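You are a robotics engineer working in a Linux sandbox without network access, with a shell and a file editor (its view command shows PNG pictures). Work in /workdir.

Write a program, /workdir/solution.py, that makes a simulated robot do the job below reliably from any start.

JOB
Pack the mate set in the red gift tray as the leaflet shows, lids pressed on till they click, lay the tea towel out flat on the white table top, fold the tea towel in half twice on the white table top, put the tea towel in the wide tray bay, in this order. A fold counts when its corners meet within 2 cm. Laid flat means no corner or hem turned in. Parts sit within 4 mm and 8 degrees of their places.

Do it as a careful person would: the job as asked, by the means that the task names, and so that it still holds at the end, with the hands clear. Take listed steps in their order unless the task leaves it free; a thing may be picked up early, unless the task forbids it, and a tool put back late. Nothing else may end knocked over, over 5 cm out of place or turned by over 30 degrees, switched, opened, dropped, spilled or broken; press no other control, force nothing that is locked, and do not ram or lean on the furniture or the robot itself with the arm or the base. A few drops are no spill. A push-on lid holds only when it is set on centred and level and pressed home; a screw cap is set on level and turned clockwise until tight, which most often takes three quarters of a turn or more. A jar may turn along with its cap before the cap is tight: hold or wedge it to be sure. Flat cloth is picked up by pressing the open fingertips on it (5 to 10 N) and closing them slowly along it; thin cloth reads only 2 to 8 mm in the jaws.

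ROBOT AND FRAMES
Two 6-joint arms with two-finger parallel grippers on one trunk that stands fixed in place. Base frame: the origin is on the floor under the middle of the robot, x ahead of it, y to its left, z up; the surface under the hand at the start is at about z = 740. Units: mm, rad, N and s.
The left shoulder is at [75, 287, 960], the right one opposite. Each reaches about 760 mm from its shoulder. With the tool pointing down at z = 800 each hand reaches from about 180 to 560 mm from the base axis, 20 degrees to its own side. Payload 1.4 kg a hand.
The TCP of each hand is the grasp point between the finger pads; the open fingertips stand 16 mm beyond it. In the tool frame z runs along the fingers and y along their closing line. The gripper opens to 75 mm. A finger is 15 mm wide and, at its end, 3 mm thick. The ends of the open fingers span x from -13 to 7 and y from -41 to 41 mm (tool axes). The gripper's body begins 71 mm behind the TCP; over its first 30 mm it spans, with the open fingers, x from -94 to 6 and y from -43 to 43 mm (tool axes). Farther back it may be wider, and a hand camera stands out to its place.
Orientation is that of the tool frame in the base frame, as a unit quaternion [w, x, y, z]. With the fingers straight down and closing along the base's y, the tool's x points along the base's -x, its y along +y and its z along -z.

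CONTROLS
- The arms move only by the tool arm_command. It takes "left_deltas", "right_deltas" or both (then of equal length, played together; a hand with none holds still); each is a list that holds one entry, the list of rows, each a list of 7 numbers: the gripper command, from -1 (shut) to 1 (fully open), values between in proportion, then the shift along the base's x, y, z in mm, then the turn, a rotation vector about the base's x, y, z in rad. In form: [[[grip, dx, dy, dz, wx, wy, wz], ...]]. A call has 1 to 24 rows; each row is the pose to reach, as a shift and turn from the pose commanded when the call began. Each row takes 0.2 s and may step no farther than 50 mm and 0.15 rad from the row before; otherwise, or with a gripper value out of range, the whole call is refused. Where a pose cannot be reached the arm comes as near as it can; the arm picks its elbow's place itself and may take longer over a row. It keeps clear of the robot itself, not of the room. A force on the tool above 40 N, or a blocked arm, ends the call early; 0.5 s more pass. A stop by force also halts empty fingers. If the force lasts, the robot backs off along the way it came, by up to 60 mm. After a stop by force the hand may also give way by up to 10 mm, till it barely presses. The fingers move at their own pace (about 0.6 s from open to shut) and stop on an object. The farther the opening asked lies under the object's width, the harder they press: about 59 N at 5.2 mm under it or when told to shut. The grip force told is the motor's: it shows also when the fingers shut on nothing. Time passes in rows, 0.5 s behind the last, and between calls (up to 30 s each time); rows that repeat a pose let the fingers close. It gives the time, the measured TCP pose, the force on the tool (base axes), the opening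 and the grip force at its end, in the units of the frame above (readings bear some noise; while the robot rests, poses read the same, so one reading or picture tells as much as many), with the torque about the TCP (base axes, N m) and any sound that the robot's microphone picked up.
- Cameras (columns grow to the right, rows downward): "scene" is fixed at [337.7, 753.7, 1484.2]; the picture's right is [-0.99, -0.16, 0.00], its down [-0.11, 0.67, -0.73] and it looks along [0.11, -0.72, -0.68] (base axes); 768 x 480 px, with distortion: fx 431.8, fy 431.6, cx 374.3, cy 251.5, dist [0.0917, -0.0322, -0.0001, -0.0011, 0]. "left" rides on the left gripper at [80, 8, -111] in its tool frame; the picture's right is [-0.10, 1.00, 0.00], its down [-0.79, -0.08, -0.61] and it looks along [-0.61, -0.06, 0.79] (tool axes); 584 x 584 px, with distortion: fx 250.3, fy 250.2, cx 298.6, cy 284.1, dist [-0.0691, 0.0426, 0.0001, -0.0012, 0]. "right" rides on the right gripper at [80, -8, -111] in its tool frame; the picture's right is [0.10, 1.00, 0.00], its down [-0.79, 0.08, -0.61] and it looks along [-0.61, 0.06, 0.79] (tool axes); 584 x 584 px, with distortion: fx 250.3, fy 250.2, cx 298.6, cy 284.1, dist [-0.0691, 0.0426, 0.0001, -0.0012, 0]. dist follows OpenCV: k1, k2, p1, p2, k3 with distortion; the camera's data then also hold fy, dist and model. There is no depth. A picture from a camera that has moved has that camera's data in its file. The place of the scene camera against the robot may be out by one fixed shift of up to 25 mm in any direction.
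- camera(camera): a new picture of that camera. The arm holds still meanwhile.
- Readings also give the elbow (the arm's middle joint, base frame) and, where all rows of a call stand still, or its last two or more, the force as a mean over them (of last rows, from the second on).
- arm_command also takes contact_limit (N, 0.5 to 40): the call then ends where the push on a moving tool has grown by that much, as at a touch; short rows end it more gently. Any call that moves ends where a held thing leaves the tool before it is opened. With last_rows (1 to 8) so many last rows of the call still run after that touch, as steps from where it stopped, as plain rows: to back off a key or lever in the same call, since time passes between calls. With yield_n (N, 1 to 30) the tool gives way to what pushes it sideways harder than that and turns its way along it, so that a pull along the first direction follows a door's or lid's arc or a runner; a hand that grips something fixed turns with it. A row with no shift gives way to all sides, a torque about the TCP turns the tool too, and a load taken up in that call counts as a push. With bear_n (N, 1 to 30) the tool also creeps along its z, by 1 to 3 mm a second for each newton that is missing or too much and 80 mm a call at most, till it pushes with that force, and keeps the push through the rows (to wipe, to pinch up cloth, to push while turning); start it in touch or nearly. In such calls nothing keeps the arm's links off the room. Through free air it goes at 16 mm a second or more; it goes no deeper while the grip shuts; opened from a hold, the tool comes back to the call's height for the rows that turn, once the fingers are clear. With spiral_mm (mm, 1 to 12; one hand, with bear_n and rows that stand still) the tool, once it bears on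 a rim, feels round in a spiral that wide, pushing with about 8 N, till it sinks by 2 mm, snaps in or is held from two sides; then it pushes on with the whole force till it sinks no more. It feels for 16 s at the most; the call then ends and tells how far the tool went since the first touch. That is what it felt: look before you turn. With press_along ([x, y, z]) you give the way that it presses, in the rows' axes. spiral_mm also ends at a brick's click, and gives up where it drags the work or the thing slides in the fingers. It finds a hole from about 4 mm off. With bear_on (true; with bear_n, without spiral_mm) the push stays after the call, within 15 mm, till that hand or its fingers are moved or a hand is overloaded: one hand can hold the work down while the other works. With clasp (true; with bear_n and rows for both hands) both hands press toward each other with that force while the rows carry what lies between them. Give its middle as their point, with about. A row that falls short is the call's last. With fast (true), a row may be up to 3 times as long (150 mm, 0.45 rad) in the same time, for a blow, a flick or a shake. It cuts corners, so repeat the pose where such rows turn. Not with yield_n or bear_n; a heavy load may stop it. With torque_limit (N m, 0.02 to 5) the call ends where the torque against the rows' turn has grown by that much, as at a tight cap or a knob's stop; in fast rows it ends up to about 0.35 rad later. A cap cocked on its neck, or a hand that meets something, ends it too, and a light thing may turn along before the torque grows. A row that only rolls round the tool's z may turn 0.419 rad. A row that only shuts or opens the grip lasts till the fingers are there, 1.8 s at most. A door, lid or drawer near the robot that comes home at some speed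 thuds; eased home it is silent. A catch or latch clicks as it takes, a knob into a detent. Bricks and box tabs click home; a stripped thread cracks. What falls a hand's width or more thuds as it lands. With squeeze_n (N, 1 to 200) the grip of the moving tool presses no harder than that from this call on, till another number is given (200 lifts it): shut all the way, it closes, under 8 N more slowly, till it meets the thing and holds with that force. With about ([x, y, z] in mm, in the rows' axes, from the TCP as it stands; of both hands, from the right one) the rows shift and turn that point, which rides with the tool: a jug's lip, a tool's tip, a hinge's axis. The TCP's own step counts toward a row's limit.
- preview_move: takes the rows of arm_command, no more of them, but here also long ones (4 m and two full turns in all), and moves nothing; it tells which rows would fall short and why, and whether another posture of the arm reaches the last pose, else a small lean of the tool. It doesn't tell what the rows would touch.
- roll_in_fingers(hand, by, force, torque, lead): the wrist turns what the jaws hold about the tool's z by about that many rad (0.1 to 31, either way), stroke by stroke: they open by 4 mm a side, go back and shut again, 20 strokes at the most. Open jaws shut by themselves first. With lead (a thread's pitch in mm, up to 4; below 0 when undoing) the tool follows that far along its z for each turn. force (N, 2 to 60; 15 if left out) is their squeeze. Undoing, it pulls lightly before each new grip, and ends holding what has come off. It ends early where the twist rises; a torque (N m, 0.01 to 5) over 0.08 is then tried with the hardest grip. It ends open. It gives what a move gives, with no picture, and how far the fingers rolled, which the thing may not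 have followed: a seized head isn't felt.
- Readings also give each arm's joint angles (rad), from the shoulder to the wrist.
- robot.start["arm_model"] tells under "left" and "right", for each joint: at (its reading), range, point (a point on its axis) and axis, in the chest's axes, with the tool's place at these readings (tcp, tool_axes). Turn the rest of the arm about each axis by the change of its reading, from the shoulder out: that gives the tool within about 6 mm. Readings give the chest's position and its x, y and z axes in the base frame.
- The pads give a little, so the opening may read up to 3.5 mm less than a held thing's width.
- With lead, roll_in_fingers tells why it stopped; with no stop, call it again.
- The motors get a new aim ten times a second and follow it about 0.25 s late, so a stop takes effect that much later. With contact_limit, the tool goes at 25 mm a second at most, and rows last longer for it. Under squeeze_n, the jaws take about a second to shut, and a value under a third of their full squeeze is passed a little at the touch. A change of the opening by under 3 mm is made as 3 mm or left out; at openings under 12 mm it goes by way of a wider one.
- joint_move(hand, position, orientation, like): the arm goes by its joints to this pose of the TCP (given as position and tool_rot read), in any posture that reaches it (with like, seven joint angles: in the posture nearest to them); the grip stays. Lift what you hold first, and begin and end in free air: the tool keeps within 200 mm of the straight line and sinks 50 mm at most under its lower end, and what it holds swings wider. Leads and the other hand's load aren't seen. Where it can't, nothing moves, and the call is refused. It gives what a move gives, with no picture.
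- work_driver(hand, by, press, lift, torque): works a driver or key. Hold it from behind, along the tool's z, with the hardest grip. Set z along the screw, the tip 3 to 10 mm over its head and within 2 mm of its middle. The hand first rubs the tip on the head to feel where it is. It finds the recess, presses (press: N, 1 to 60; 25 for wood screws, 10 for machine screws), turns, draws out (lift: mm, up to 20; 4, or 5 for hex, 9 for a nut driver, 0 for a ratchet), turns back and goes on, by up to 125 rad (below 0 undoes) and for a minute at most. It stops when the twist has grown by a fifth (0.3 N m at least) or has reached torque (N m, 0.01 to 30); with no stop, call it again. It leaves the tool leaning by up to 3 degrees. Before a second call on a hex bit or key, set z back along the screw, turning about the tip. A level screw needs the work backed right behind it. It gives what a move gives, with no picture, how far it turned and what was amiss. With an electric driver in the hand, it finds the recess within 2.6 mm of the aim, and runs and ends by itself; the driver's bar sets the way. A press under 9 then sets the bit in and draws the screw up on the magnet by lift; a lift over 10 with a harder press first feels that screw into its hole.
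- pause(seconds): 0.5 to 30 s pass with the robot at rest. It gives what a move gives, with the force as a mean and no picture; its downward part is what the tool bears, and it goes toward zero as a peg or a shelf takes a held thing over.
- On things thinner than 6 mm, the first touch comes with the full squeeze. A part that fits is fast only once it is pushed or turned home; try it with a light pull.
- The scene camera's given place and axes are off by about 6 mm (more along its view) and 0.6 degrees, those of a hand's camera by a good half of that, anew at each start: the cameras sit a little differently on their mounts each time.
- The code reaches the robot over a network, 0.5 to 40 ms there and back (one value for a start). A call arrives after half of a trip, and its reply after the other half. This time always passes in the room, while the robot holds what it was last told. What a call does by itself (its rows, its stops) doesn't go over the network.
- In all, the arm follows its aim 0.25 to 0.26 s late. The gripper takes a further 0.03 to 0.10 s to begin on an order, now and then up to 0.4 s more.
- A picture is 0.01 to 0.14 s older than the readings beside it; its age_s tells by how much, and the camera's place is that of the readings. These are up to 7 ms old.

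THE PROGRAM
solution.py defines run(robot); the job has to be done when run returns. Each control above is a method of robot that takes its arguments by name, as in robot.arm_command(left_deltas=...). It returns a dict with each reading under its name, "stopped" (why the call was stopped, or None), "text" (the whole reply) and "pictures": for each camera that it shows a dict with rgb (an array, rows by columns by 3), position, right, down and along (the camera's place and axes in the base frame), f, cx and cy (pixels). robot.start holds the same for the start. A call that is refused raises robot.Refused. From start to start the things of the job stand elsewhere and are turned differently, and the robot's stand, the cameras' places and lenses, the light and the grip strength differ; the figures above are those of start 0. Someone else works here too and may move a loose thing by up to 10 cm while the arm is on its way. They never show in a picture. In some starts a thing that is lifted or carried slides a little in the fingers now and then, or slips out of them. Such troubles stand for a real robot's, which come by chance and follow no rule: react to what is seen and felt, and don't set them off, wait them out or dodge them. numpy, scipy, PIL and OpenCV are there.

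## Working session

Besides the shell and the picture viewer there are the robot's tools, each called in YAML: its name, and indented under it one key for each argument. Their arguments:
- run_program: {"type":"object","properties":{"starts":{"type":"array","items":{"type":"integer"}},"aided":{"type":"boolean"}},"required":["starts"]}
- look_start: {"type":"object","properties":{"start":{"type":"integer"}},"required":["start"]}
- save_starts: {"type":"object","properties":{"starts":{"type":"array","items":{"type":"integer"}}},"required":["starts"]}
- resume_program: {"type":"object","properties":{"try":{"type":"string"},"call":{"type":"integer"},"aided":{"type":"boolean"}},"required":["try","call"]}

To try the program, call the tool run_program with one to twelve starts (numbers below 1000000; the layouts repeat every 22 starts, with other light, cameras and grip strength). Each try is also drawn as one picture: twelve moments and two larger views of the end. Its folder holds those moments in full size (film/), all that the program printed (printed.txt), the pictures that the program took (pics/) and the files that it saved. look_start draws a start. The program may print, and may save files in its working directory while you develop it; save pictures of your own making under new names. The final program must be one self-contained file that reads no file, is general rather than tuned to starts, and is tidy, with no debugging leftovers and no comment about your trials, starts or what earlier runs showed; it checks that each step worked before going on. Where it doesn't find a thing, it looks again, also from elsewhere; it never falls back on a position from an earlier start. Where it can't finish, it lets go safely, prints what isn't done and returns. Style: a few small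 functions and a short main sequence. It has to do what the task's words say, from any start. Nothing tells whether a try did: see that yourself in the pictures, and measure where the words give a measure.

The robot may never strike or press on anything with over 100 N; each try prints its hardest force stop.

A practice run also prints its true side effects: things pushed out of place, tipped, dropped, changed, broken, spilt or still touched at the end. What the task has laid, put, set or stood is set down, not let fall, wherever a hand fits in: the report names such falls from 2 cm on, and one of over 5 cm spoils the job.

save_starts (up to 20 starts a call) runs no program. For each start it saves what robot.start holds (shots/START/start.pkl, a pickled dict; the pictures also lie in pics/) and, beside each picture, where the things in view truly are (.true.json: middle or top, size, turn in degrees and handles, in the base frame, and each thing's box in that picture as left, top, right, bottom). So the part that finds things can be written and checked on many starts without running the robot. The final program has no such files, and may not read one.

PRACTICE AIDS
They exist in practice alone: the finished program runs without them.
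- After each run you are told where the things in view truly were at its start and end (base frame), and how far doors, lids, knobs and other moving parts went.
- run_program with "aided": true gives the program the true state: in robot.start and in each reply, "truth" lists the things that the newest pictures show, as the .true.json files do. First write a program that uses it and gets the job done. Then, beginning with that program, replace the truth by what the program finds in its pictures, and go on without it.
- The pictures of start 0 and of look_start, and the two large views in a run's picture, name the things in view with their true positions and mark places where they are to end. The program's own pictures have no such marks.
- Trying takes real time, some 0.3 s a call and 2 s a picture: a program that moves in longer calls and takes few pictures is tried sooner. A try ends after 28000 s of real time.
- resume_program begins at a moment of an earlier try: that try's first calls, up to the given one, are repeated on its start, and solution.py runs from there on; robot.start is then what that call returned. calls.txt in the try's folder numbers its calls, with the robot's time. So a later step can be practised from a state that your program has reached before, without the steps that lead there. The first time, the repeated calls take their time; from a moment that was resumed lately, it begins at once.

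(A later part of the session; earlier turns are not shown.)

```bash
cd /workdir; cat src/parts.py; cat src/pack.py; cat src/x4.py
```

```text
# ---------------------------------------------------------------- the mate set

BOARD_TOP = TABLE + 6
RADIUS = 27.5
HEIGHTS = {"tin": 85.0, "cup": 79.0, "lid": 16.0}
LABEL_EDGES = np.array([2.4, 11.3, 16.7, 74.6])
CUP_PROFILE = np.array([[1.0, 6, 14, 24, 36, 50, 62, 72], [22.3, 24.3, 26.2, 26.5, 26.7, 26.5, 24.1, 24.4]])
CUP_RIM = np.array([73.9, 23.8, 78.9, 20.2])
TINTS = {"green": (-1, 1, 0), "pink": (0, -2, 2), "orange": (0.5, 0.5, -1), "cup": (-1.2, 0.8, -1)}


def paint(view, colour):
    """How much each pixel looks like this colour of the set, from 0 to 1."""
    red, yellow = view.r - view.g, view.g - view.b
    if colour == "green":
        return ramp(-red, 0.0, 0.45) * ramp(yellow, 0, 0.2)
    if colour == "pink":
        return ramp(-yellow - 0.25 * red, -0.01, 0.13) * ramp(red, 0.1, 0.3)
    if colour == "cup":
        return ramp(-view.g, 0.95, 1.25) * ramp(yellow, 0.05, 0.3) * ramp(red, 0.1, 0.3) * ramp(-view.r, 0.5, 0.8)
    return ramp(red, 0.28, 0.48) * ramp(yellow, 0.05, 0.3) * np.maximum(ramp(view.r, -0.9, -0.5), ramp(yellow, 0.8, 1.1))


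def flanks(heights, radii, eye):
    """Where the silhouette of a turned shape touches it: the angle from the eye's side, and both curves."""
    off = np.arccos(np.clip((radii - np.gradient(radii, heights) * (heights - eye[2])) / length(eye[:2]), -1, 1))
    angles = np.arctan2(eye[1], eye[0]) + np.array([off, -off])
    right, left = np.dstack([radii * np.cos(angles), radii * np.sin(angles), [heights] * 2])
    return np.degrees(off), [right, left[::-1]]


def part_outline(kind, colour):
    def outline(view, eye):
        layer, front = view.tint(TINTS[colour]), heading(eye)

        def arc(height, radius, half, middle=front):
            return circle(height * UP, radius, middle - half, middle + half, 16)

        if kind == "tin":
            off, curves = flanks(np.linspace(20, 70, 14), np.full(14, RADIUS), eye)
            curves += [arc(height, RADIUS, 0.85 * off[0])[::(-1) ** k] for k, height in enumerate(LABEL_EDGES)]
        elif kind == "lid":
            off = np.degrees(np.arccos(min(1, RADIUS / length(eye[:2]))))
            curves = [arc(-1.2, 27.7, off), *(arc(15.6, 27.2, 90 - off / 2, front + side * (90 + off / 2)) for side in (1, -1))]
            layer = view.tint((2, -2, 0)) if colour == "orange" else layer
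            return [(points, layer) for points in curves] + [(arc(15.6, 27.2, 0.8 * off), view.g)]
        else:
            heights = np.linspace(1, 70, 24)
            radii = CubicSpline(*CUP_PROFILE)(heights)
            off, curves = flanks(heights, radii, eye)
            curves += [arc(heights[0], radii[0], off[0]), arc(*CUP_RIM[:2], 55)[::-1]]
            return [(points, layer) for points in curves] + [(circle(CUP_RIM[2] * UP, CUP_RIM[3]), -view.g)]
        return [(points, layer) for points in curves]

    return outline


def spot(view, kind, colour, near, reach):
    """The pose of an upright part that stands within reach of a point, or None."""
    steps = np.arange(-reach, reach + 1, 4.0)
    spots = at(near, BOARD_TOP) + np.stack(np.meshgrid(steps, steps, [0]), -1).reshape(-1, 3)
    front = unit((view.eye[0] - spots) * [1, 1, 0])
    axes = np.stack([front, np.cross(UP, front), 0 * front + UP], 1)
    if kind == "lid":
        inside = np.vstack([circle(16 * UP, 20, 0, 315, 8), circle(6 * UP, 26, -40, 40, 3), [[0, 0, 16]]])
        outside = np.vstack([circle(16 * UP, 38, 90, 270, 7), circle(0 * UP, 38, -60, 60, 5)])
    else:
        inside = np.vstack([circle(height * UP, 24, -55, 55, 3) for height in (9, 25, 58, 68)])
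        outside = [[0, y, z] for y in (-38, 38) for z in (20, 40, 60)] + [[42, -15, 0], [42, 15, 0], [-40, 0, 90]]
    layer = (paint(view, colour) - 0.3) * view.free
    score = [sample(layer, view.project(spots[:, None] + np.array(points) @ axes)).mean(1) for points in (inside, outside)]
    score, peaks = score[0] - score[1], []
    while len(peaks) < 3 and score.max() > 0.3:
        apart = length(spots - spots[score.argmax()])
        peaks.append(spots[(score > score.max() - 0.08) & (apart < 25)].mean(0))
        score[apart < 40] = 0
    middle, pose, share = HEIGHTS[kind] / 2 * UP, None, 0
    for lean in [np.zeros(3), *circle(0, 0.18, 0, 300, 6)]:
        for peak in peaks:
            if share < 0.8:
                guess = peak + middle - turn(lean) @ middle, turn(lean)
                found = settle(view, kind, colour, guess, [10, 10, 1.5, 4, 4, 0])
                if found[1] > share and found[0][1][2, 2] > 0.95 and abs(found[0][0][2] - BOARD_TOP) < 12:
                    pose, share = found
    SCORE[:] = len(peaks), share  #D
    return pose if share > 0.5 else None


def settle(view, kind, colour, guess, spread):
    """The best fit of a part near a guess of its pose, and the share of its outline that was found."""
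    scale = 1000 / length(guess[0] - view.eye[0])
    return max((fit([view], part_outline(kind, colour), guess, spread, [*np.round(scale * np.array(first)), 3, 2])
                for first in ([1], [2, 1], [3.5, 2, 1])), key=lambda found: found[1])


def grounds(view):
    """How much each pixel looks like the board, and like the tray rather than its red gleam on steel."""
    red = cv2.morphologyEx(view.r - view.g, cv2.MORPH_OPEN, np.ones((5, 5)))
    return ramp(view.g - view.b, 0.05, 0.45), ramp(red, 0.25, 1.1)


def straw_outline(view, eye):
    """The straw lies along its x, with the bulb at the positive end."""
    across, layer = unit(np.cross(eye, [1, 0, 0])) * np.sign(eye[2]), -np.maximum(*grounds(view))
    angles = np.radians(np.linspace(-125, 125, 22))[:, None]
    bulb = [66.5, 0, 0] + 11 * np.cos(angles) * [1, 0, 0] + 6.7 * np.sin(angles) * across
    return [(line([-74, 0, 0], [52, 0, 0], 24)[::side] - side * 3.6 * across, layer) for side in (1, -1)] + [(bulb, layer)]


def spot_straw(view, near, reach):
    """The pose of the straw if it lies within reach of a point and at about that height, or None."""
    steps = np.arange(-reach - 100, reach + 101, 2.0)
    spots = np.stack(np.meshgrid(steps, steps, [0], indexing="ij"), -1)[:, :, 0]
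    layers = [np.float32(sample((0.4 - layer) * view.free, view.project(near + spots))) for layer in grounds(view)]
    inner, best = spots[reach // 2:-(reach // 2), reach // 2:-(reach // 2)], []
    for yaw in np.radians(np.arange(0, 360, 3)):
        x, y = np.moveaxis((inner @ about(2, yaw))[..., :2], 2, 0)
        beyond = np.minimum(np.hypot(np.maximum(np.abs(x) - 74, 0), y) - 3.5, np.hypot(np.maximum(np.abs(x - 66) - 4, 0), y) - 7)
        inside, *sides = (np.float32(mask / mask.sum()) for mask in (beyond < 0, *((np.abs(beyond - 5) < 3) & (side * y > 0) for side in (1, -1))))
        for layer in layers:
            score = np.minimum(*(cv2.matchTemplate(layer, inside - side, cv2.TM_CCORR) for side in sides))
            best.append((score.max(), yaw, steps[50 + np.array(np.unravel_index(score.argmax(), score.shape))]))
    best.sort(key=lambda entry: -entry[0])
    fits = [(*fit([view], straw_outline, (near + at(shift, 0), about(2, yaw + flip * np.pi)), [6, 6, 0.3, 0, 0.3, 4]), flip)
            for _, yaw, shift in best[:2] for flip in (0, 1)]
    pose, share, _ = max(fits, key=lambda found: found[1] - 0.1 * found[2])
    SCORE[:] = round(float(best[0][0]), 2), round(float(share), 2)  #D
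    return pose if share > (0.3 if reach < 100 else 0.5) and best[0][0] > 0.25 else None


# ---------------------------------------------------------------- packing the set

PARTS = [(kind, colour) for kind in ("tin", "lid") for colour in ("green", "pink", "orange")] + [("cup", "cup")]
PAD = np.array([-3.0, 0.0, 10.0])
GRIP_HEIGHTS = {"tin": 56, "cup": 47, "lid": 11}
SEAT_HEIGHTS = {"tin": TRAY_FLOOR, "cup": TRAY_FLOOR, "lid": TRAY_FLOOR + 78}
STRAW_SEAT = np.array([-90.0, -122.6, 29.0]), about(2, np.pi / 2)
STRAW_GRIP = np.array([-3.0, 0, 8]), np.diag([1.0, -1, -1])
SURVEY_LOOKS = [(130, 90, 230, -10, 32), (130, -100, 230, 10, 32), (90, 0, 290, 0, 25), (150, 190, 230, -20, 35),
                (150, -200, 230, 20, 35), (-40, -20, 280, 0, 8)]


class Bench:
    """What is known about the tray and the parts of the set."""

    def __init__(self, arm, tray):
        self.arm, self.tray, self.poses, self.packed = arm, tray, {}, []

    def tops(self, *left_out):
        return np.reshape([placed(pose, HEIGHTS[key[0]] * UP) for key, pose in self.poses.items() if key not in left_out], (-1, 3))

    def seat(self, key, tray=None):
        return joined(tray or self.tray, (at(RINGS[key[1]], SEAT_HEIGHTS[key[0]]), np.eye(3)))

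    def look_for(self, view, keys):
        """Notes where these parts are now, as far as the picture shows them. Returns those that it shows."""
        seen = {key: spot(view, *key, *((self.poses[key][0], 130) if key in self.poses else (self.tray[0] + [200, 0, 0], 380)))
                for key in keys}
        say('look_for', {k: p and p[0] for k, p in seen.items()})  #D
        seen = {key: pose for key, pose in seen.items() if pose}
        self.poses.update(seen)
        return list(seen)

    def survey(self, keys):
        """Looks from one place after another until these parts are found."""
        for key in keys:
            self.poses.pop(key, None)
        for *offset, yaw, tilt in SURVEY_LOOKS:
            if missing := [key for key in keys if key not in self.poses]:
                self.look_for(look_from(self.arm, placed(self.tray, offset), yaw, tilt), missing)

    def tray_in(self, view):
        """The tray's pose as this picture shows it; looks from higher up if the tray has been moved."""
        for key, pose in self.poses.items():
            view.hide(placed(pose, np.vstack([circle(z * UP, RADIUS + 2.5) for z in (20 * (key in self.packed), HEIGHTS[key[0]] + 2)])))
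        pose, share = max((fit([view], tray_outline, self.tray, [8, 8, 3, 1, 1, 2], reaches) for reaches in ((10, 5, 3, 2), (24, 12, 6, 3, 2))),
                          key=lambda found: found[1])
        say('tray_in', pose[0], np.degrees(turn_vector(pose[1])), round(share, 2))  #D
        if share < 0.4:
            return None
        self.place_tray(pose)
        return pose

    def place_tray(self, pose):
        self.tray = at(pose[0], TABLE), about(2, np.radians(heading(pose[1][:, 0])))
        self.poses.update({key: self.seat(key) for key in self.packed})

    def find_tray_again(self):
        rise(self.arm, 930)
        for *offset, yaw, tilt in TRAY_LOOKS[self.arm.name]:
            if pose := find_tray(look_from(self.arm, self.tray[0] + offset + 40 * UP, yaw, tilt), self.tray[0], 0.45):
                return self.place_tray(pose)
        raise Trouble("the tray is not to be seen")


def clearance(pose, tops):
    """How far the hand and its camera's view stay from the table, the robot and parts with these tops."""
    centres = placed(pose, HAND_BALLS[:, :3])
    offsets = centres[:, None] - tops
    apart = np.hypot(np.maximum(length(offsets[..., :2]) - RADIUS, 0), np.maximum(offsets[..., 2], 0))
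    return min(off_base(pose), (np.c_[apart, centres[:, 2] - TABLE + 8].min(1) - HAND_BALLS[:, 3]).min())


def handiest(arm, poses, tops):
    """Of these poses of the hand, the least awkward one that is in reach and clear of the other parts."""
    def cost(pose):
        joints = np.degrees(arm.joints(*pose))
        lean = np.degrees(np.arccos(-pose[1][2, 2]))
        return lean + 0.15 * abs(joints[5]) + 0.2 * abs(joints[4]) + 4 * max(0, 12 - clearance(pose, tops))

    poses = [(p, f) for p, f in poses if arm.reaches(p, f, 0.07) and arm.reaches(p + 50 * UP, f)]
    if not poses:
        raise Trouble(f"it is out of the {arm.name} hand's reach")
    return min(poses, key=cost)


def rise(arm, height):
    if arm.point[2] < height - 5:
        move(arm, at(arm.point, height), within=20)


def cross_to(arm, goal, tops, hanging):
    """Takes the hand, and what hangs that far below it, over the parts that stand in its way."""
    way = line(arm.point, goal[0], 20)
    in_way = length(way[:, None, :2] - tops[:, :2]).min(0) < 90
    height = max(max([TABLE + 36, *tops[in_way, 2]]) + 14 + hanging, goal[0][2])
    return travel({arm: [(at(arm.point, max(height, arm.point[2])), arm.frame), (at(goal[0], height), goal[1]), goal]})


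def grip_on(point, frame):
    return point - frame @ PAD, frame


def come_over(bench, key):
    """Brings the open hand over a part, following it if it is moved. Returns the frame for the grip, or None."""
    arm, kind = bench.arm, key[0]
    for _ in range(5):
        before = bench.poses[key]
        point = placed(before, GRIP_HEIGHTS[kind] * UP)
        frames = [facing(arm.bearing(point) + yaw, tilt) for yaw in range(-60, 61, 10) for tilt in range(0, 56, 3)]
        hand, frame = handiest(arm, [grip_on(point, frame) for frame in frames], bench.tops(key))
        hover = at(hand, before[0][2] + HEIGHTS[kind] + 45) + 20 * unit(at(frame[:, 0], 0))
        cross_to(arm, (hover, frame), bench.tops(), 20)
        TAG[0] = 'hover ' + ' '.join(key)  #D
        if key not in bench.look_for(View(arm), [other for other in bench.poses if other == key or other[0] != "lid" and other not in bench.packed]):
            return None
        if length(bench.poses[key][0] - before[0]) < 15:
            return frame
    return None


def take(bench, key):
    """Grips a part. Returns its pose in the hand, or None."""
    arm, kind = bench.arm, key[0]
    arm.gap = 72
    if (frame := come_over(bench, key)) is None:
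        return None
    for above in (HEIGHTS[kind] - GRIP_HEIGHTS[kind] + 16, 0):
        before = bench.poses[key]
        move(arm, *grip_on(placed(before, GRIP_HEIGHTS[kind] * UP) + above * UP, frame), step=15, within=4)
        TAG[0] = 'at ' + ' '.join(key)  #D
        if bench.look_for(View(arm), [key]) and length(bench.poses[key][0] - before[0]) > 15:
            return None
    move(arm, *grip_on(placed(bench.poses[key], GRIP_HEIGHTS[kind] * UP), frame), within=4)
    fingers({arm: 0}, rows=4)
    if not holds(arm):
        return None
    held = joined(undone(arm.pose()), bench.poses[key])
    held = held[0] - [0, placed(held, GRIP_HEIGHTS[kind] * UP)[1], 0], held[1]
    TAG[0] = 'shut ' + ' '.join(key)  #D
    return in_hand(View(arm), key, held, 0.55)


def holds(arm):
    return 44 < arm.opening < 60


def in_hand(view, key, held, least):
    """The pose of a held part in the hand: as the picture shows it if it does, else as it was."""
    pose, share = settle(view, *key, joined(view.hand, held), [3, 3, 2, 2, 2, 0] if key[0] == "tin" else [2, 2, 1, 1, 1, 0])
    seen = joined(undone(view.hand), pose)
    say('in_hand', seen[0], seen[0] - held[0], np.degrees(turn_vector(seen[1] @ held[1].T)), round(share, 2))  #D
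    return seen if share > least else held


def way_in(kind, seat, forward_way):
    """Poses and pushes that lead a part into its seat. A tin goes in tipped, its leading edge first."""
    if kind == "lid":
        return [((placed(seat, z * UP), seat[1]), push) for z, push in
                ((14, 0), (11, 0), (8, 0), (6, 1), (4, 3), (2, 6), (1, 10), (1, 15), (1, 20), (0, 24), (0, 28), (0, 28), (0, 28))]
    if kind == "cup":
        return [((placed(seat, z * UP), seat[1]), push) for z, push in zip(np.linspace(28, -1, 12), np.linspace(0, 3, 12))]
    steps = [(-4.5, 27, 10, 0), (-4.5, 18, 10, 0), (2, 15.5, 10, 1), (2, 12, 0, 2), (0, -1, 0, 3), (0, -1, 0, 3)]
    way = []
    for ahead, height, tip, push in [steps[0], *np.vstack([line(*pair, 5)[1:] for pair in zip(steps, steps[1:])])][:-2]:
        tipped = turn(np.cross(UP, forward_way) * np.radians(tip))
        way.append(((placed(seat, height * UP) + (RADIUS + ahead) * forward_way - tipped @ forward_way * RADIUS, tipped @ seat[1]), push))
    return way


def put_in(bench, key, held):
    """Carries a held part to its seat and puts it in. Tells whether it went home."""
    arm, kind = bench.arm, key[0]
    tops, seat = bench.tops(key, ("tin", key[1])), bench.seat(key)
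    spun = [joined((seat[0], about(2, np.radians(spin))), undone(held)) for spin in range(0, 360, 8)]
    spin = seat[1].T @ handiest(arm, spun, tops)[1] @ held[1]

    def rows_for(tray):
        seat = joined(bench.seat(key, tray), (np.zeros(3), spin))
        way = way_in(kind, seat, -unit(at(joined(seat, undone(held))[1][:, 0], 0)))
        return [joined(pose, undone(held)) for pose, _ in way], [push for _, push in way]

    for attempt in range(5):
        point, frame = rows_for(bench.tray)[0][0]
        if length((point - arm.point)[:2]) > 25:
            cross_to(arm, (point + 14 * UP, frame), bench.tops(key), arm.point[2] - joined(arm.pose(), held)[0][2] + 4)
        else:
            move(arm, at(arm.point, point[2] + 8), step=15)
        for look in range(5):
            if not holds(arm):
                return False
            TAG[0] = 'over ' + ' '.join(key)  #D
            view = View(arm)
            held = in_hand(view, key, held, 0.6 if kind == "tin" else 0.8)
            bench.poses[key] = joined(view.hand, held)
            if not (tray := bench.tray_in(view)):
                bench.find_tray_again()
                break
            rows, pushes = rows_for(tray)
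            miss = placed(rows[0], held[0]) - bench.poses[key][0]
            say('miss', miss, true_miss(key))  #D
            if look == 4 or length(miss[:2]) < 2 and abs(miss[2]) < 6:
                reply = play({arm: rows}, pushes=pushes)
                short = joined(arm.pose(), held)[0][2] - bench.seat(key, tray)[0][2]
                say('short', short)  #D
                ease(arm)
                if "snap" in reply["text"] if kind == "lid" else short < 5 and holds(arm):
                    return True
                break
            move(arm, *rows[0], step=10, within=20)
    return False


def let_go(arm, gap):
    fingers({arm: gap})
    move(arm, arm.point + 55 * UP, step=20, within=20)


def pack_part(bench, key):
    arm = bench.arm
    for _ in range(5):
        if key not in bench.poses:
            bench.survey([key])
        if key in bench.poses and (held := take(bench, key)) and put_in(bench, key, held):
            TAG[0] = 'in ' + ' '.join(key); View(arm); say('true', true_miss(key))  #D
            let_go(arm, 68)
            TAG[0] = 'done ' + ' '.join(key); View(arm); say('DONE', key, true_miss(key))  #D
            bench.packed.append(key)
            bench.poses[key] = bench.seat(key)
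            return
        if holds(arm) and arm.gap < 40:
            raise Trouble(f"the {key[1]} {key[0]} does not go home")
        let_go(arm, 72)
        bench.poses.pop(key, None)
    raise Trouble(f"the {key[1]} {key[0]} could not be picked up")


def rolled(bench, straw, held):
    """The handiest pose of the hand that holds the straw so; the straw may roll about its own axis."""
    poses = [joined((straw[0], straw[1] @ about(0, np.radians(roll))), undone(held)) for roll in range(-40, 41, 2)]
    return handiest(bench.arm, poses, bench.tops())


def find_straw(bench):
    for *offset, yaw, tilt in SURVEY_LOOKS[1:] + SURVEY_LOOKS[:1]:
        view = look_from(bench.arm, placed(bench.tray, offset), yaw, tilt)
        for height in (30, 9):
            if straw := spot_straw(view, placed(bench.tray, [130, -40, height]), 300):
                return straw
    raise Trouble("the straw is not to be seen")


def take_straw(bench, straw):
    """Grips the straw. Returns its pose in the hand, or None."""
    arm = bench.arm
    arm.gap = 36
    for above in (55, 22):
        point, frame = rolled(bench, straw, STRAW_GRIP)
        cross_to(arm, (point + above * UP, frame), bench.tops(), 20)
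        TAG[0] = 'hover straw'  #D
        before, straw = straw, spot_straw(View(arm), straw[0], 60)
        say('straw', straw and straw[0], SCORE)  #D
        if not straw or above < 30 and length(straw[0] - before[0]) > 15:
            return None
    move(arm, *rolled(bench, straw, STRAW_GRIP), step=10, within=3)
    fingers({arm: 0}, rows=4)
    held = joined(undone(arm.pose()), straw)
    return (held[0] * [1, 0, 1], STRAW_GRIP[1]) if arm.opening > 3 else None


def lay_straw(bench, held):
    """Lays the held straw in the clips."""
    arm = bench.arm
    point, frame = rolled(bench, joined(bench.tray, STRAW_SEAT), held)
    cross_to(arm, (point + 22 * UP, frame), bench.tops(), 25)
    for look in range(5):
        if arm.opening < 3:
            return
        TAG[0] = 'over straw'  #D
        view = View(arm)
        straw, share = fit([view], straw_outline, joined(view.hand, held), [4, 0.5, 1.5, 0, 2, 0.5], (10, 4, 2))
        held = joined(undone(view.hand), straw) if share > 0.3 else held
        view.hide(placed(straw, np.vstack([circle([x, 0, 0], 8) for x in (-75, 72)])))
        if not (tray := bench.tray_in(view)):
            bench.find_tray_again()
            return lay_straw(bench, held)
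        point, frame = rolled(bench, joined(tray, STRAW_SEAT), held)
        say('miss', point - arm.point, held[0], share, true_miss('straw'))  #D
        if look and length((point - arm.point)[:2]) < 1.5:
            break
        move(arm, point + 11 * UP, frame, step=10, within=20)
    play({arm: [(point + z * UP, frame) for z in (8, 5, 2, 0, -2, -2)]}, pushes=0)
    ease(arm)


def pack_straw(bench):
    arm, straw = bench.arm, None
    for _ in range(5):
        if held := take_straw(bench, straw or find_straw(bench)):
            lay_straw(bench, held)
        let_go(arm, 30)
        TAG[0] = 'done straw'  #D
        view = View(arm)
        straw = spot_straw(view, placed(bench.tray, STRAW_SEAT[0]), 40)
        seat = joined(bench.tray_in(view) or bench.tray, STRAW_SEAT)
        say('DONE straw', straw and placed(undone(seat), straw[0]), SCORE, true_miss('straw'))  #D
        if straw and length((straw[0] - seat[0])[:2]) < 2.6 and straw[1][:, 0] @ seat[1][:, 0] > 0.997:
            return
    raise Trouble("the straw does not lie in its clips")


def pack_set(bench):
    bench.survey(PARTS)
    for key in PARTS:
        pack_part(bench, key)
    pack_straw(bench)


def main(robot):
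    L, R = Arm(robot, 'left'), Arm(robot, 'right')
    TAG[0] = 'cal'
    bench = Bench(R, calibrate(R))
    move(L, [330, 250, 1020], facing(0, 10))
    TAG[0] = 'survey'
    pack_set(bench)
    TAG[0] = 'end'
    look_from(R, bench.tray[0] + [-50, -60, 240], 0, 0)
    TAG[0] = 'leaflet'
    look_from(R, np.array([500, -100, 960.]), 15, 65)
    look_from(R, np.array([540, -60, 930.]), 15, 60)
```

```bash
cd /workdir; cat dev/top.py; cat dev/lg.sh; cat dev/zk.py; cat dev/zz.py; cat dev/heap.py; cat dev/show.py; cat dev/state.py; cat dev/lib0.py | head -60
```

```text
"""top.py cols run[:first-last] ... : each overview rectified to one top view (x up, y left), with the following pinches"""
from c1 import *
import re
S=load('core','vision','tray','towel')
def rect(vs,sc=2.2,y0=520,y1=-200,x0=660,x1=130):
    xs,ys=np.arange(x0,x1,-sc),np.arange(y0,y1,-sc);g=np.stack([*np.meshgrid(xs,ys,indexing='ij'),np.full((len(xs),len(ys)),743.)],-1)
    out=np.full(g.shape,90,np.uint8);best=np.full(g.shape[:2],1e9)
    for v in vs:
        uv=v.project(g).astype(np.float32);ok=cv2.remap(v.free,uv[...,0],uv[...,1],cv2.INTER_NEAREST)>0;d=np.where(ok,S.length(g-v.eye[0]),2e9)
        im=cv2.remap(v.raw[...,::-1].copy(),uv[...,0],uv[...,1],cv2.INTER_LINEAR);out[d<best]=im[d<best];best=np.minimum(best,d)
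    return out,lambda p:(int((y0-p[1])/sc),int((x0-p[0])/sc))
if __name__=='__main__':
  ims=[];labs=[]
  for a in sys.argv[2:]:
    run,_,sel=a.partition(':');L=data(run);T=open(f'/workdir/runs/{run}/log.txt').read().split('\n');lo,hi=map(int,sel.split('-')) if sel else(0,999);i=0
    while i<len(L):
        if 'overview' not in L[i]['tag'] or not lo<=i<=hi:i+=1;continue
        j=i
        while j<len(L) and j<i+4 and L[j]['tag']==L[i]['tag']:j+=1
        im,px=rect([replay(S,e) for e in L[i:j]]);t=th(L[j-1],'tea towel')
        for c in(t['own_corners'] if t else[]):cv2.circle(im,px(c+L[i]['d']),2,(0,0,255),-1)
        k=next(k for k,l in enumerate(T) if l.startswith(f'PIC {j-1} '))
        for l in T[k+1:]:
            if 'overview' in l and l.startswith('PIC'):break
            if m:=re.match(r'take_end (\w+) (\w+) \[(.*)\] (\S+) (\S+) (\S+)',l):
                p=np.array(m[3].split(),float);u=S.toward(float(m[5])+90)*float(m[6])/2;cv2.line(im,px(p-u),px(p+u),(255,0,0) if m[1]=='left' else(200,0,200),2)
            if l.startswith('corners'):
                for c in re.findall(r'array\(\[(.*?)\]',l):cv2.circle(im,px(np.array(c.split(','),float)),5,(0,140,255),1)
        ims.append(im);labs.append(f"{run[9:]}:{i} {t and t['lies_open']}");i=j
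  mont(ims,'../v/a.png',int(sys.argv[1]),None,labs)
#!/bin/bash
# lg.sh run pattern : compact log view
for d in /workdir/runs/$1_start*; do echo "== ${d##*/}"; grep -E "$2" $d/log.txt | sed -E 's/array\(//g; s/\)//g; s/ +/ /g; s/\[ /[/g; s/PIC ([0-9]+) scene/#\1/; s/\], \[/|/g; s/, /,/g; s/take_end/te/; s/right/R/; s/left/L/; s/np.float64\(//g; s/ 74[0-9]\.[0-9]? ?\]/]/g' | tr '\n' ';' | sed 's/;#/\n#/g; s/;corners/\n  corners/g'; echo; done
"""zk.py cols run:corner ... : nearest look at a true corner after each lay, rectified (x up)"""
from top import *
ims=[];labs=[];C={}
for a in sys.argv[2:]:
    run,k=a.split(':');L=C.setdefault(run,data(run));groups=[]
    for i,e in enumerate(L[8:],8):
        if e['cam']=='scene':continue
        if 'overview' in e['tag'] and 'overview' not in L[i-1]['tag']:groups.append([])
        groups[-1].append(i)
    for g in groups[1:]:
        t0=np.array(th(L[g[3]],'tea towel')['own_corners']);best=None
        for i in g:
            if not th(L[i],'tea towel'):continue
            t=np.array(th(L[i],'tea towel')['own_corners'])
            if S.length(t[int(k)]-t0[int(k)])>4:continue
            v=replay(S,L[i]);p=t[int(k)]+L[i]['d']*[1,1,0]
            if v.shows(S.circle(p,25,count=6)).all() and (best is None or S.length(p-v.eye[0])<best[0]):best=S.length(p-v.eye[0]),v,p,i
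        if best is None or 'fold2' in L[g[0]]['tag']:continue
        _,v,p,i=best;c=p+S.unit(t0.mean(0)-p)*15;im,px=rect([v],.5,c[1]+60,c[1]-60,c[0]+60,c[0]-60);im=cv2.normalize(im,None,0,255,cv2.NORM_MINMAX)
        cv2.circle(im,px(v.ground(v.project(p),743)[0]),2,(0,0,255),-1);ims.append(im);labs.append(f"{run[9:]}:{i} z{p[2]:.0f}")
mont(ims,'../v/a.png',int(sys.argv[1]),None,labs)
"""zz.py cols size run:pic:corner ... : raw zoom round a true corner"""
from top import *
ims=[];labs=[];C={};w=int(sys.argv[2])
for a in sys.argv[3:]:
    run,i,k=a.split(':')
    if run not in C:C[run]=data(run)
    e=C[run][int(i)];v=replay(S,e);p=np.array(th(e,'tea towel')['own_corners'])[int(k)]+e['d']*[1,1,0]
    im,px=rect([v],w/120,p[1]+w,p[1]-w,p[0]+w,p[0]-w);im=cv2.normalize(im,None,0,255,cv2.NORM_MINMAX);cv2.circle(im,px(v.ground(v.project(p),743)[0]),2,(0,0,255),-1)
    ims.append(im);labs.append(f"{run[9:]}:{i} z{p[2]:.0f}")
mont(ims,'../v/a.png',int(sys.argv[1]),None,labs)
"""heap.py cols run:pic ... : zoom on the heap, turned so that base x is up, with true corners"""
from top import *
ims=[];labs=[]
for a in sys.argv[2:]:
    run,i=a.split(':');L=data(run);e=L[int(i)];v=replay(S,e);t=np.array(th(e,'tea towel')['own_corners'])+e['d'];c=t.mean(0)
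    im,px=rect([v],0.85,c[1]+150,c[1]-130,c[0]+190,c[0]-200)
    for k,p in enumerate(t):
        q=px(v.ground(v.project(p),743)[0]);cv2.circle(im,q,3,(0,0,255),-1);cv2.putText(im,f'{k} z{p[2]-740:.0f}',(q[0]+5,q[1]),0,.4,(0,0,255))
    ims.append(im);labs.append(f"{run[9:]}:{i} {v.eye[0][:2].round()}")
mont(ims,'../v/a.png',int(sys.argv[1]),None,labs)
import sys,pickle,cv2,glob
from mont import mont
def pics(run):
    L=pickle.load(open(glob.glob(f'/workdir/runs/{run}')[0]+'/log.pkl','rb'))
    for e in L:e['pic']['rgb']=cv2.imdecode(e['pic']['rgb'],1)
    return L
if __name__=='__main__':
    cols,w=int(sys.argv[1]),int(sys.argv[2]);ims=[];labs=[]
    for a in sys.argv[3:]:
        run,_,sel=a.partition(':');L=pics(run)
        if sel in('scene','left','right'):I=[i for i,e in enumerate(L) if e['cam']==sel]
        elif sel.startswith('@'):I=[i for i,e in enumerate(L) if e['tag'].startswith(sel[1:])]
        elif '-' in sel[1:] and ',' not in sel:a,b=sel.split('-');I=range(int(a),min(int(b)+1,len(L)))
        elif sel:I=[int(s)%len(L) for s in sel.split(',')]
        else:I=range(len(L))
        for i in I:
            im=L[i]['pic']['rgb'][...,::-1]
            if L[i]['cam']!='scene':im=im[:400]
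            ims.append(im);labs.append(f"{run.split('start')[-1]}:{i} {L[i]['cam'][0]} {L[i]['tag']}")
    mont(ims,'/workdir/v/a.png',cols,w,labs)
"""state.py run -> src/state.py: the calibration of that run, for resumed experiments"""
from c1 import *
run=sys.argv[1];L=log(run);out="\n\nSAVED = {\n"
for n in('left','right'):
    a=[e['arm'] for e in L if e['cam']==n][-1]
    out+=f" '{n}': "+repr({k:(np.round(a[k],6).tolist() if k!='mount' else [np.round(x,7).tolist() for x in a[k]]) for k in('errors','lens_shift','white','mount')})+",\n"
t=next(th(e,'red gift tray') for e in L if th(e,'red gift tray'))
out+=f" 'tray': {frame(run).tolist()}, 'true_tray': {list(map(float,t['centre']))}}}\n"
out+='''class Desk: pass
def restore(robot):
    b = Desk()
    for n, side in (('left', 1), ('right', -1)):
        a = Arm.__new__(Arm); a.robot, a.name, a.side, a.foot = robot, n, side, np.array([60.0, 300.0 * side, 960.0])
        a.lag = a.lead = a.strain = np.zeros(6)
        for k, v in SAVED[n].items(): setattr(a, k, np.array(v) if k != 'mount' else tuple(map(np.array, v)))
        a.read(robot.start); a.gap = a.opening if a.opening > 9 else 0; setattr(b, n, a)
    b.tray = np.array(SAVED['tray']), np.eye(3); b.right_edge = b.tray[0][1] + 262
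    return b
'''
open('/workdir/src/state.py','w').write(out)
import time, pickle, numpy as np, cv2
from scipy.spatial.transform import Rotation as Rot
np.set_printoptions(precision=1, suppress=True, linewidth=200)
DOWN=np.diag([-1.,1,-1])
BASE={'left':np.array([60.,300,960]),'right':np.array([60.,-300,960])}
def quat(q): return Rot.from_quat([q[1],q[2],q[3],q[0]]).as_matrix()
def ori(yaw=0,tilt=0,roll=0):
    return Rot.from_euler('z',yaw,degrees=True).as_matrix()@Rot.from_euler('y',-tilt,degrees=True).as_matrix()@DOWN@Rot.from_euler('z',roll,degrees=True).as_matrix()
def joints(h,p,Rm):
    w=np.asarray(p,float)-BASE[h]-Rm@[44,0,166]
    a=np.arctan2(w[1],w[0]);c,s=np.cos(a),np.sin(a)
    Q=np.array([[c,s,0],[-s,c,0],[0,0,1]])@Rm
    z=Q[:,2];side=np.arcsin(np.clip(z[1],-1,1));pitch=np.arctan2(z[0],-z[2])
    r=np.hypot(w[0],w[1])-20-74*np.sin(pitch);hh=w[2]+74*np.cos(pitch)
    d=np.hypot(r,hh);L1,L2=264,252.2
    ce=(d*d-L1*L1-L2*L2)/(2*L1*L2)
    if abs(ce)>1:return None
    e=np.arccos(ce);sh=np.arctan2(r,hh)-np.arctan2(L2*np.sin(e),L1+L2*np.cos(e))
    el=e+0.2402;wr=np.pi-pitch-sh-el+np.pi/2
    roll=np.arctan2(Q[1,0],Q[1,1])
    return np.array([a,sh,el,wr-np.pi/2,side,roll])
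LO=np.array([-2.4,-1.4,0.56,-1.49,-1.45,-2.0]);HI=np.array([2.4,1.95,2.8,1.49,1.45,2.0])
def reach(h,p,Rm):
    q=joints(h,p,Rm);return q is not None and (q>LO).all() and (q<HI).all()
def az(h,p): return np.degrees(np.arctan2(p[1]-BASE[h][1],p[0]-BASE[h][0]))
def auto(h,p,t0=0,roll=0):
    for t in range(t0,100,3):
        if reach(h,p,ori(az(h,p),t,roll)):return ori(az(h,p),t,roll)
    raise Exception(f'no reach {h} {p}')
class R:
    def __init__(s,robot):
        s.r=robot;s.st=robot.start;s.log=[];s.moves=[]
        if 'left_position' not in s.st: s.st=robot.pause(seconds=0.5)
        s.cmd={h:[np.array(s.st[h+'_position'],float),quat(s.st[h+'_tool_rot'])] for h in('left','right')}
        s.g={h:(1. if s.st[h+'_opening']>60 else -1. if s.st[h+'_opening']<15 else s.st[h+'_opening']/37.5-1) for h in ('left','right')}
    def pos(s,h): return np.array(s.st[h+'_position'])
    def rot(s,h): return quat(s.st[h+'_tool_rot'])
    def go(s,step=40,hold=0,n=1,verbose=True,**kw):
        T={h:kw.pop(h) for h in('left','right') if h in kw}
        D={}
        for h,t in T.items():
            p,Rm,g=(list(t)+[None,None])[:3]
            p=s.cmd[h][0] if p is None else np.array(p,float);Rm=s.cmd[h][1] if Rm is None else Rm
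            if not reach(h,p,Rm):print('NOT REACHABLE',h,p,joints(h,p,Rm))
            d=p-s.cmd[h][0];w=Rot.from_matrix(Rm@s.cmd[h][1].T).as_rotvec()
            D[h]=(d,w,p,Rm,s.g[h],s.g[h] if g is None else g);s.g[h]=D[h][5]
            n=max(n,int(np.ceil(np.linalg.norm(d)/step)),int(np.ceil(np.linalg.norm(w)/0.14)))
        k=0;t0=time.time();ts=s.st['time_s']
        N=n+hold
        while k<N:
            m=min(24,N-k)
            a={h+'_deltas':[[[float(g0+(g1-g0)*min(k+i+1,n)/n)]+list(map(float,np.r_[d,w]*(min(k+i+1,n)-min(k,n))/n)) for i in range(m)]] for h,(d,w,_,_,g0,g1) in D.items()}
            s.st=s.r.arm_command(**a,**kw);k+=m
            if s.st['stopped']:break
        off=s.st['stopped'] or 'out of reach' in s.st['text'] or 'bear_n' in kw
        for h,(d,w,p,Rm,_,_) in D.items():
            s.cmd[h]=[p,Rm] if not off else [s.pos(h),s.rot(h) if 'out of reach' in s.st['text'] else Rm]
            s.moves.append(dict(h=h,p=p,R=Rm,off=off,st={k:v for k,v in s.st.items() if k!='pictures'}))
            if verbose:print(f"{h} t={s.st['time_s']:.1f} ({s.st['time_s']-ts:.1f}s sim, {time.time()-t0:.1f}s real) cmd",p,'err',s.pos(h)-p,'rot',np.degrees(Rot.from_matrix(s.rot(h)@Rm.T).as_rotvec()),'F',s.st[h+'_wrist_force'],'op',s.st[h+'_opening'],s.st['stopped'] or '')
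        extra=[l for l in s.st['text'].split('\n') if not l.startswith(('left_','right_','chest','time_s')) and 'joints allow' not in l]
```

View /workdir/start0/pics/000_scene.png

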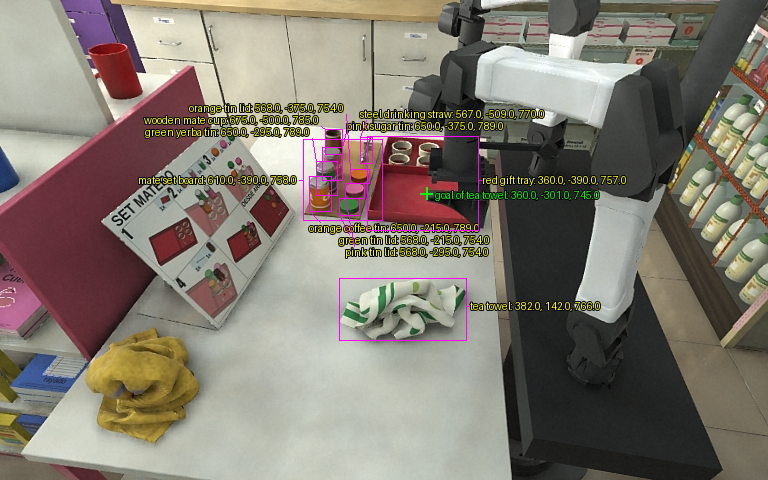

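```bash
cd /workdir/dev; python3 top.py 6 020_start1 020_start4 020_start7 020_start11 020_start0; cat c1.py
```

```text
from off import *
import re,os
S=load('core','vision','tray')
np.set_printoptions(precision=2)
def frame(run):
    t=open(glob.glob(f'/workdir/runs/{run}')[0]+'/log.txt').read();m=re.search(r'^cal \[([^\]]*)\]',t,re.M)
    if not m:return frame(max(r for r in map(os.path.basename,glob.glob('/workdir/runs/*_'+run.split('_')[1])) if r<run))
    return np.array(m.group(1).split(),float)
N={'green yerba tin':('tin','green'),'pink sugar tin':('tin','pink'),'orange coffee tin':('tin','orange'),'wooden mate cup':('cup','cup'),'green tin lid':('lid','green'),'pink tin lid':('lid','pink'),'orange tin lid':('lid','orange')}
def data(run):
    L=log(run);est=frame(run);t0=next(th(e,'red gift tray') for e in L if th(e,'red gift tray'))['centre']
    for e in L:e['d']=est-S.at(t0,740)
    return L
if __name__=='__main__':
  C={};im=np.full((600,900,3),255,np.uint8)
  for s in(0,3,7,12):
    for e in data(f'008_start{s}')[8:]:
        if not e['tag'].startswith(('survey','hover','near','up','done')):continue
        v=replay(S,e)
        for t in e['truth']:
            if t['name'] in N and t['tilt']<12:
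                c=t['centre']+e['d'];u=S.unit(S.at(v.eye[0]-c,0));k=N[t['name']]
                P=c+np.array([u*27+[0,0,z] for z in(-15,15,20)]) if k[0]!='lid' else S.circle(c+[0,0,8],12,count=6)
                if v.shows(P).all():
                    uv=v.project(P);C.setdefault(k,[]).append([np.median(S.sample(l,uv)) for l in(v.r-v.g,v.g-v.b,v.r)])
            if t['name']=='mate set board':
                P=np.array([t['centre']+e['d']+[-72,y,-12] for y in(-190,-30,60,130)])
                if v.shows(P).all():C.setdefault(('board',),[]).append([np.median(S.sample(l,v.project(P))) for l in(v.r-v.g,v.g-v.b,v.r)])
        sub=(v.free>0)&(np.random.rand(584,584)<.004)
        for a,b,c in zip((v.r-v.g)[sub],(v.g-v.b)[sub],v.raw[sub]):cv2.circle(im,(int(450+a*250),int(430-b*200)),1,tuple(int(x) for x in c[::-1]),-1)
  for k,c in C.items():print(k,len(c),np.percentile(c,[8,50,92],axis=0).T.round(2).tolist())
  for a in np.arange(-1.5,2.1,.5):cv2.line(im,(int(450+a*250),0),(int(450+a*250),600),(200,200,200));cv2.line(im,(0,int(430-a*200)),(900,int(430-a*200)),(200,200,200))
  cv2.imwrite('../v/a.png',im)
```

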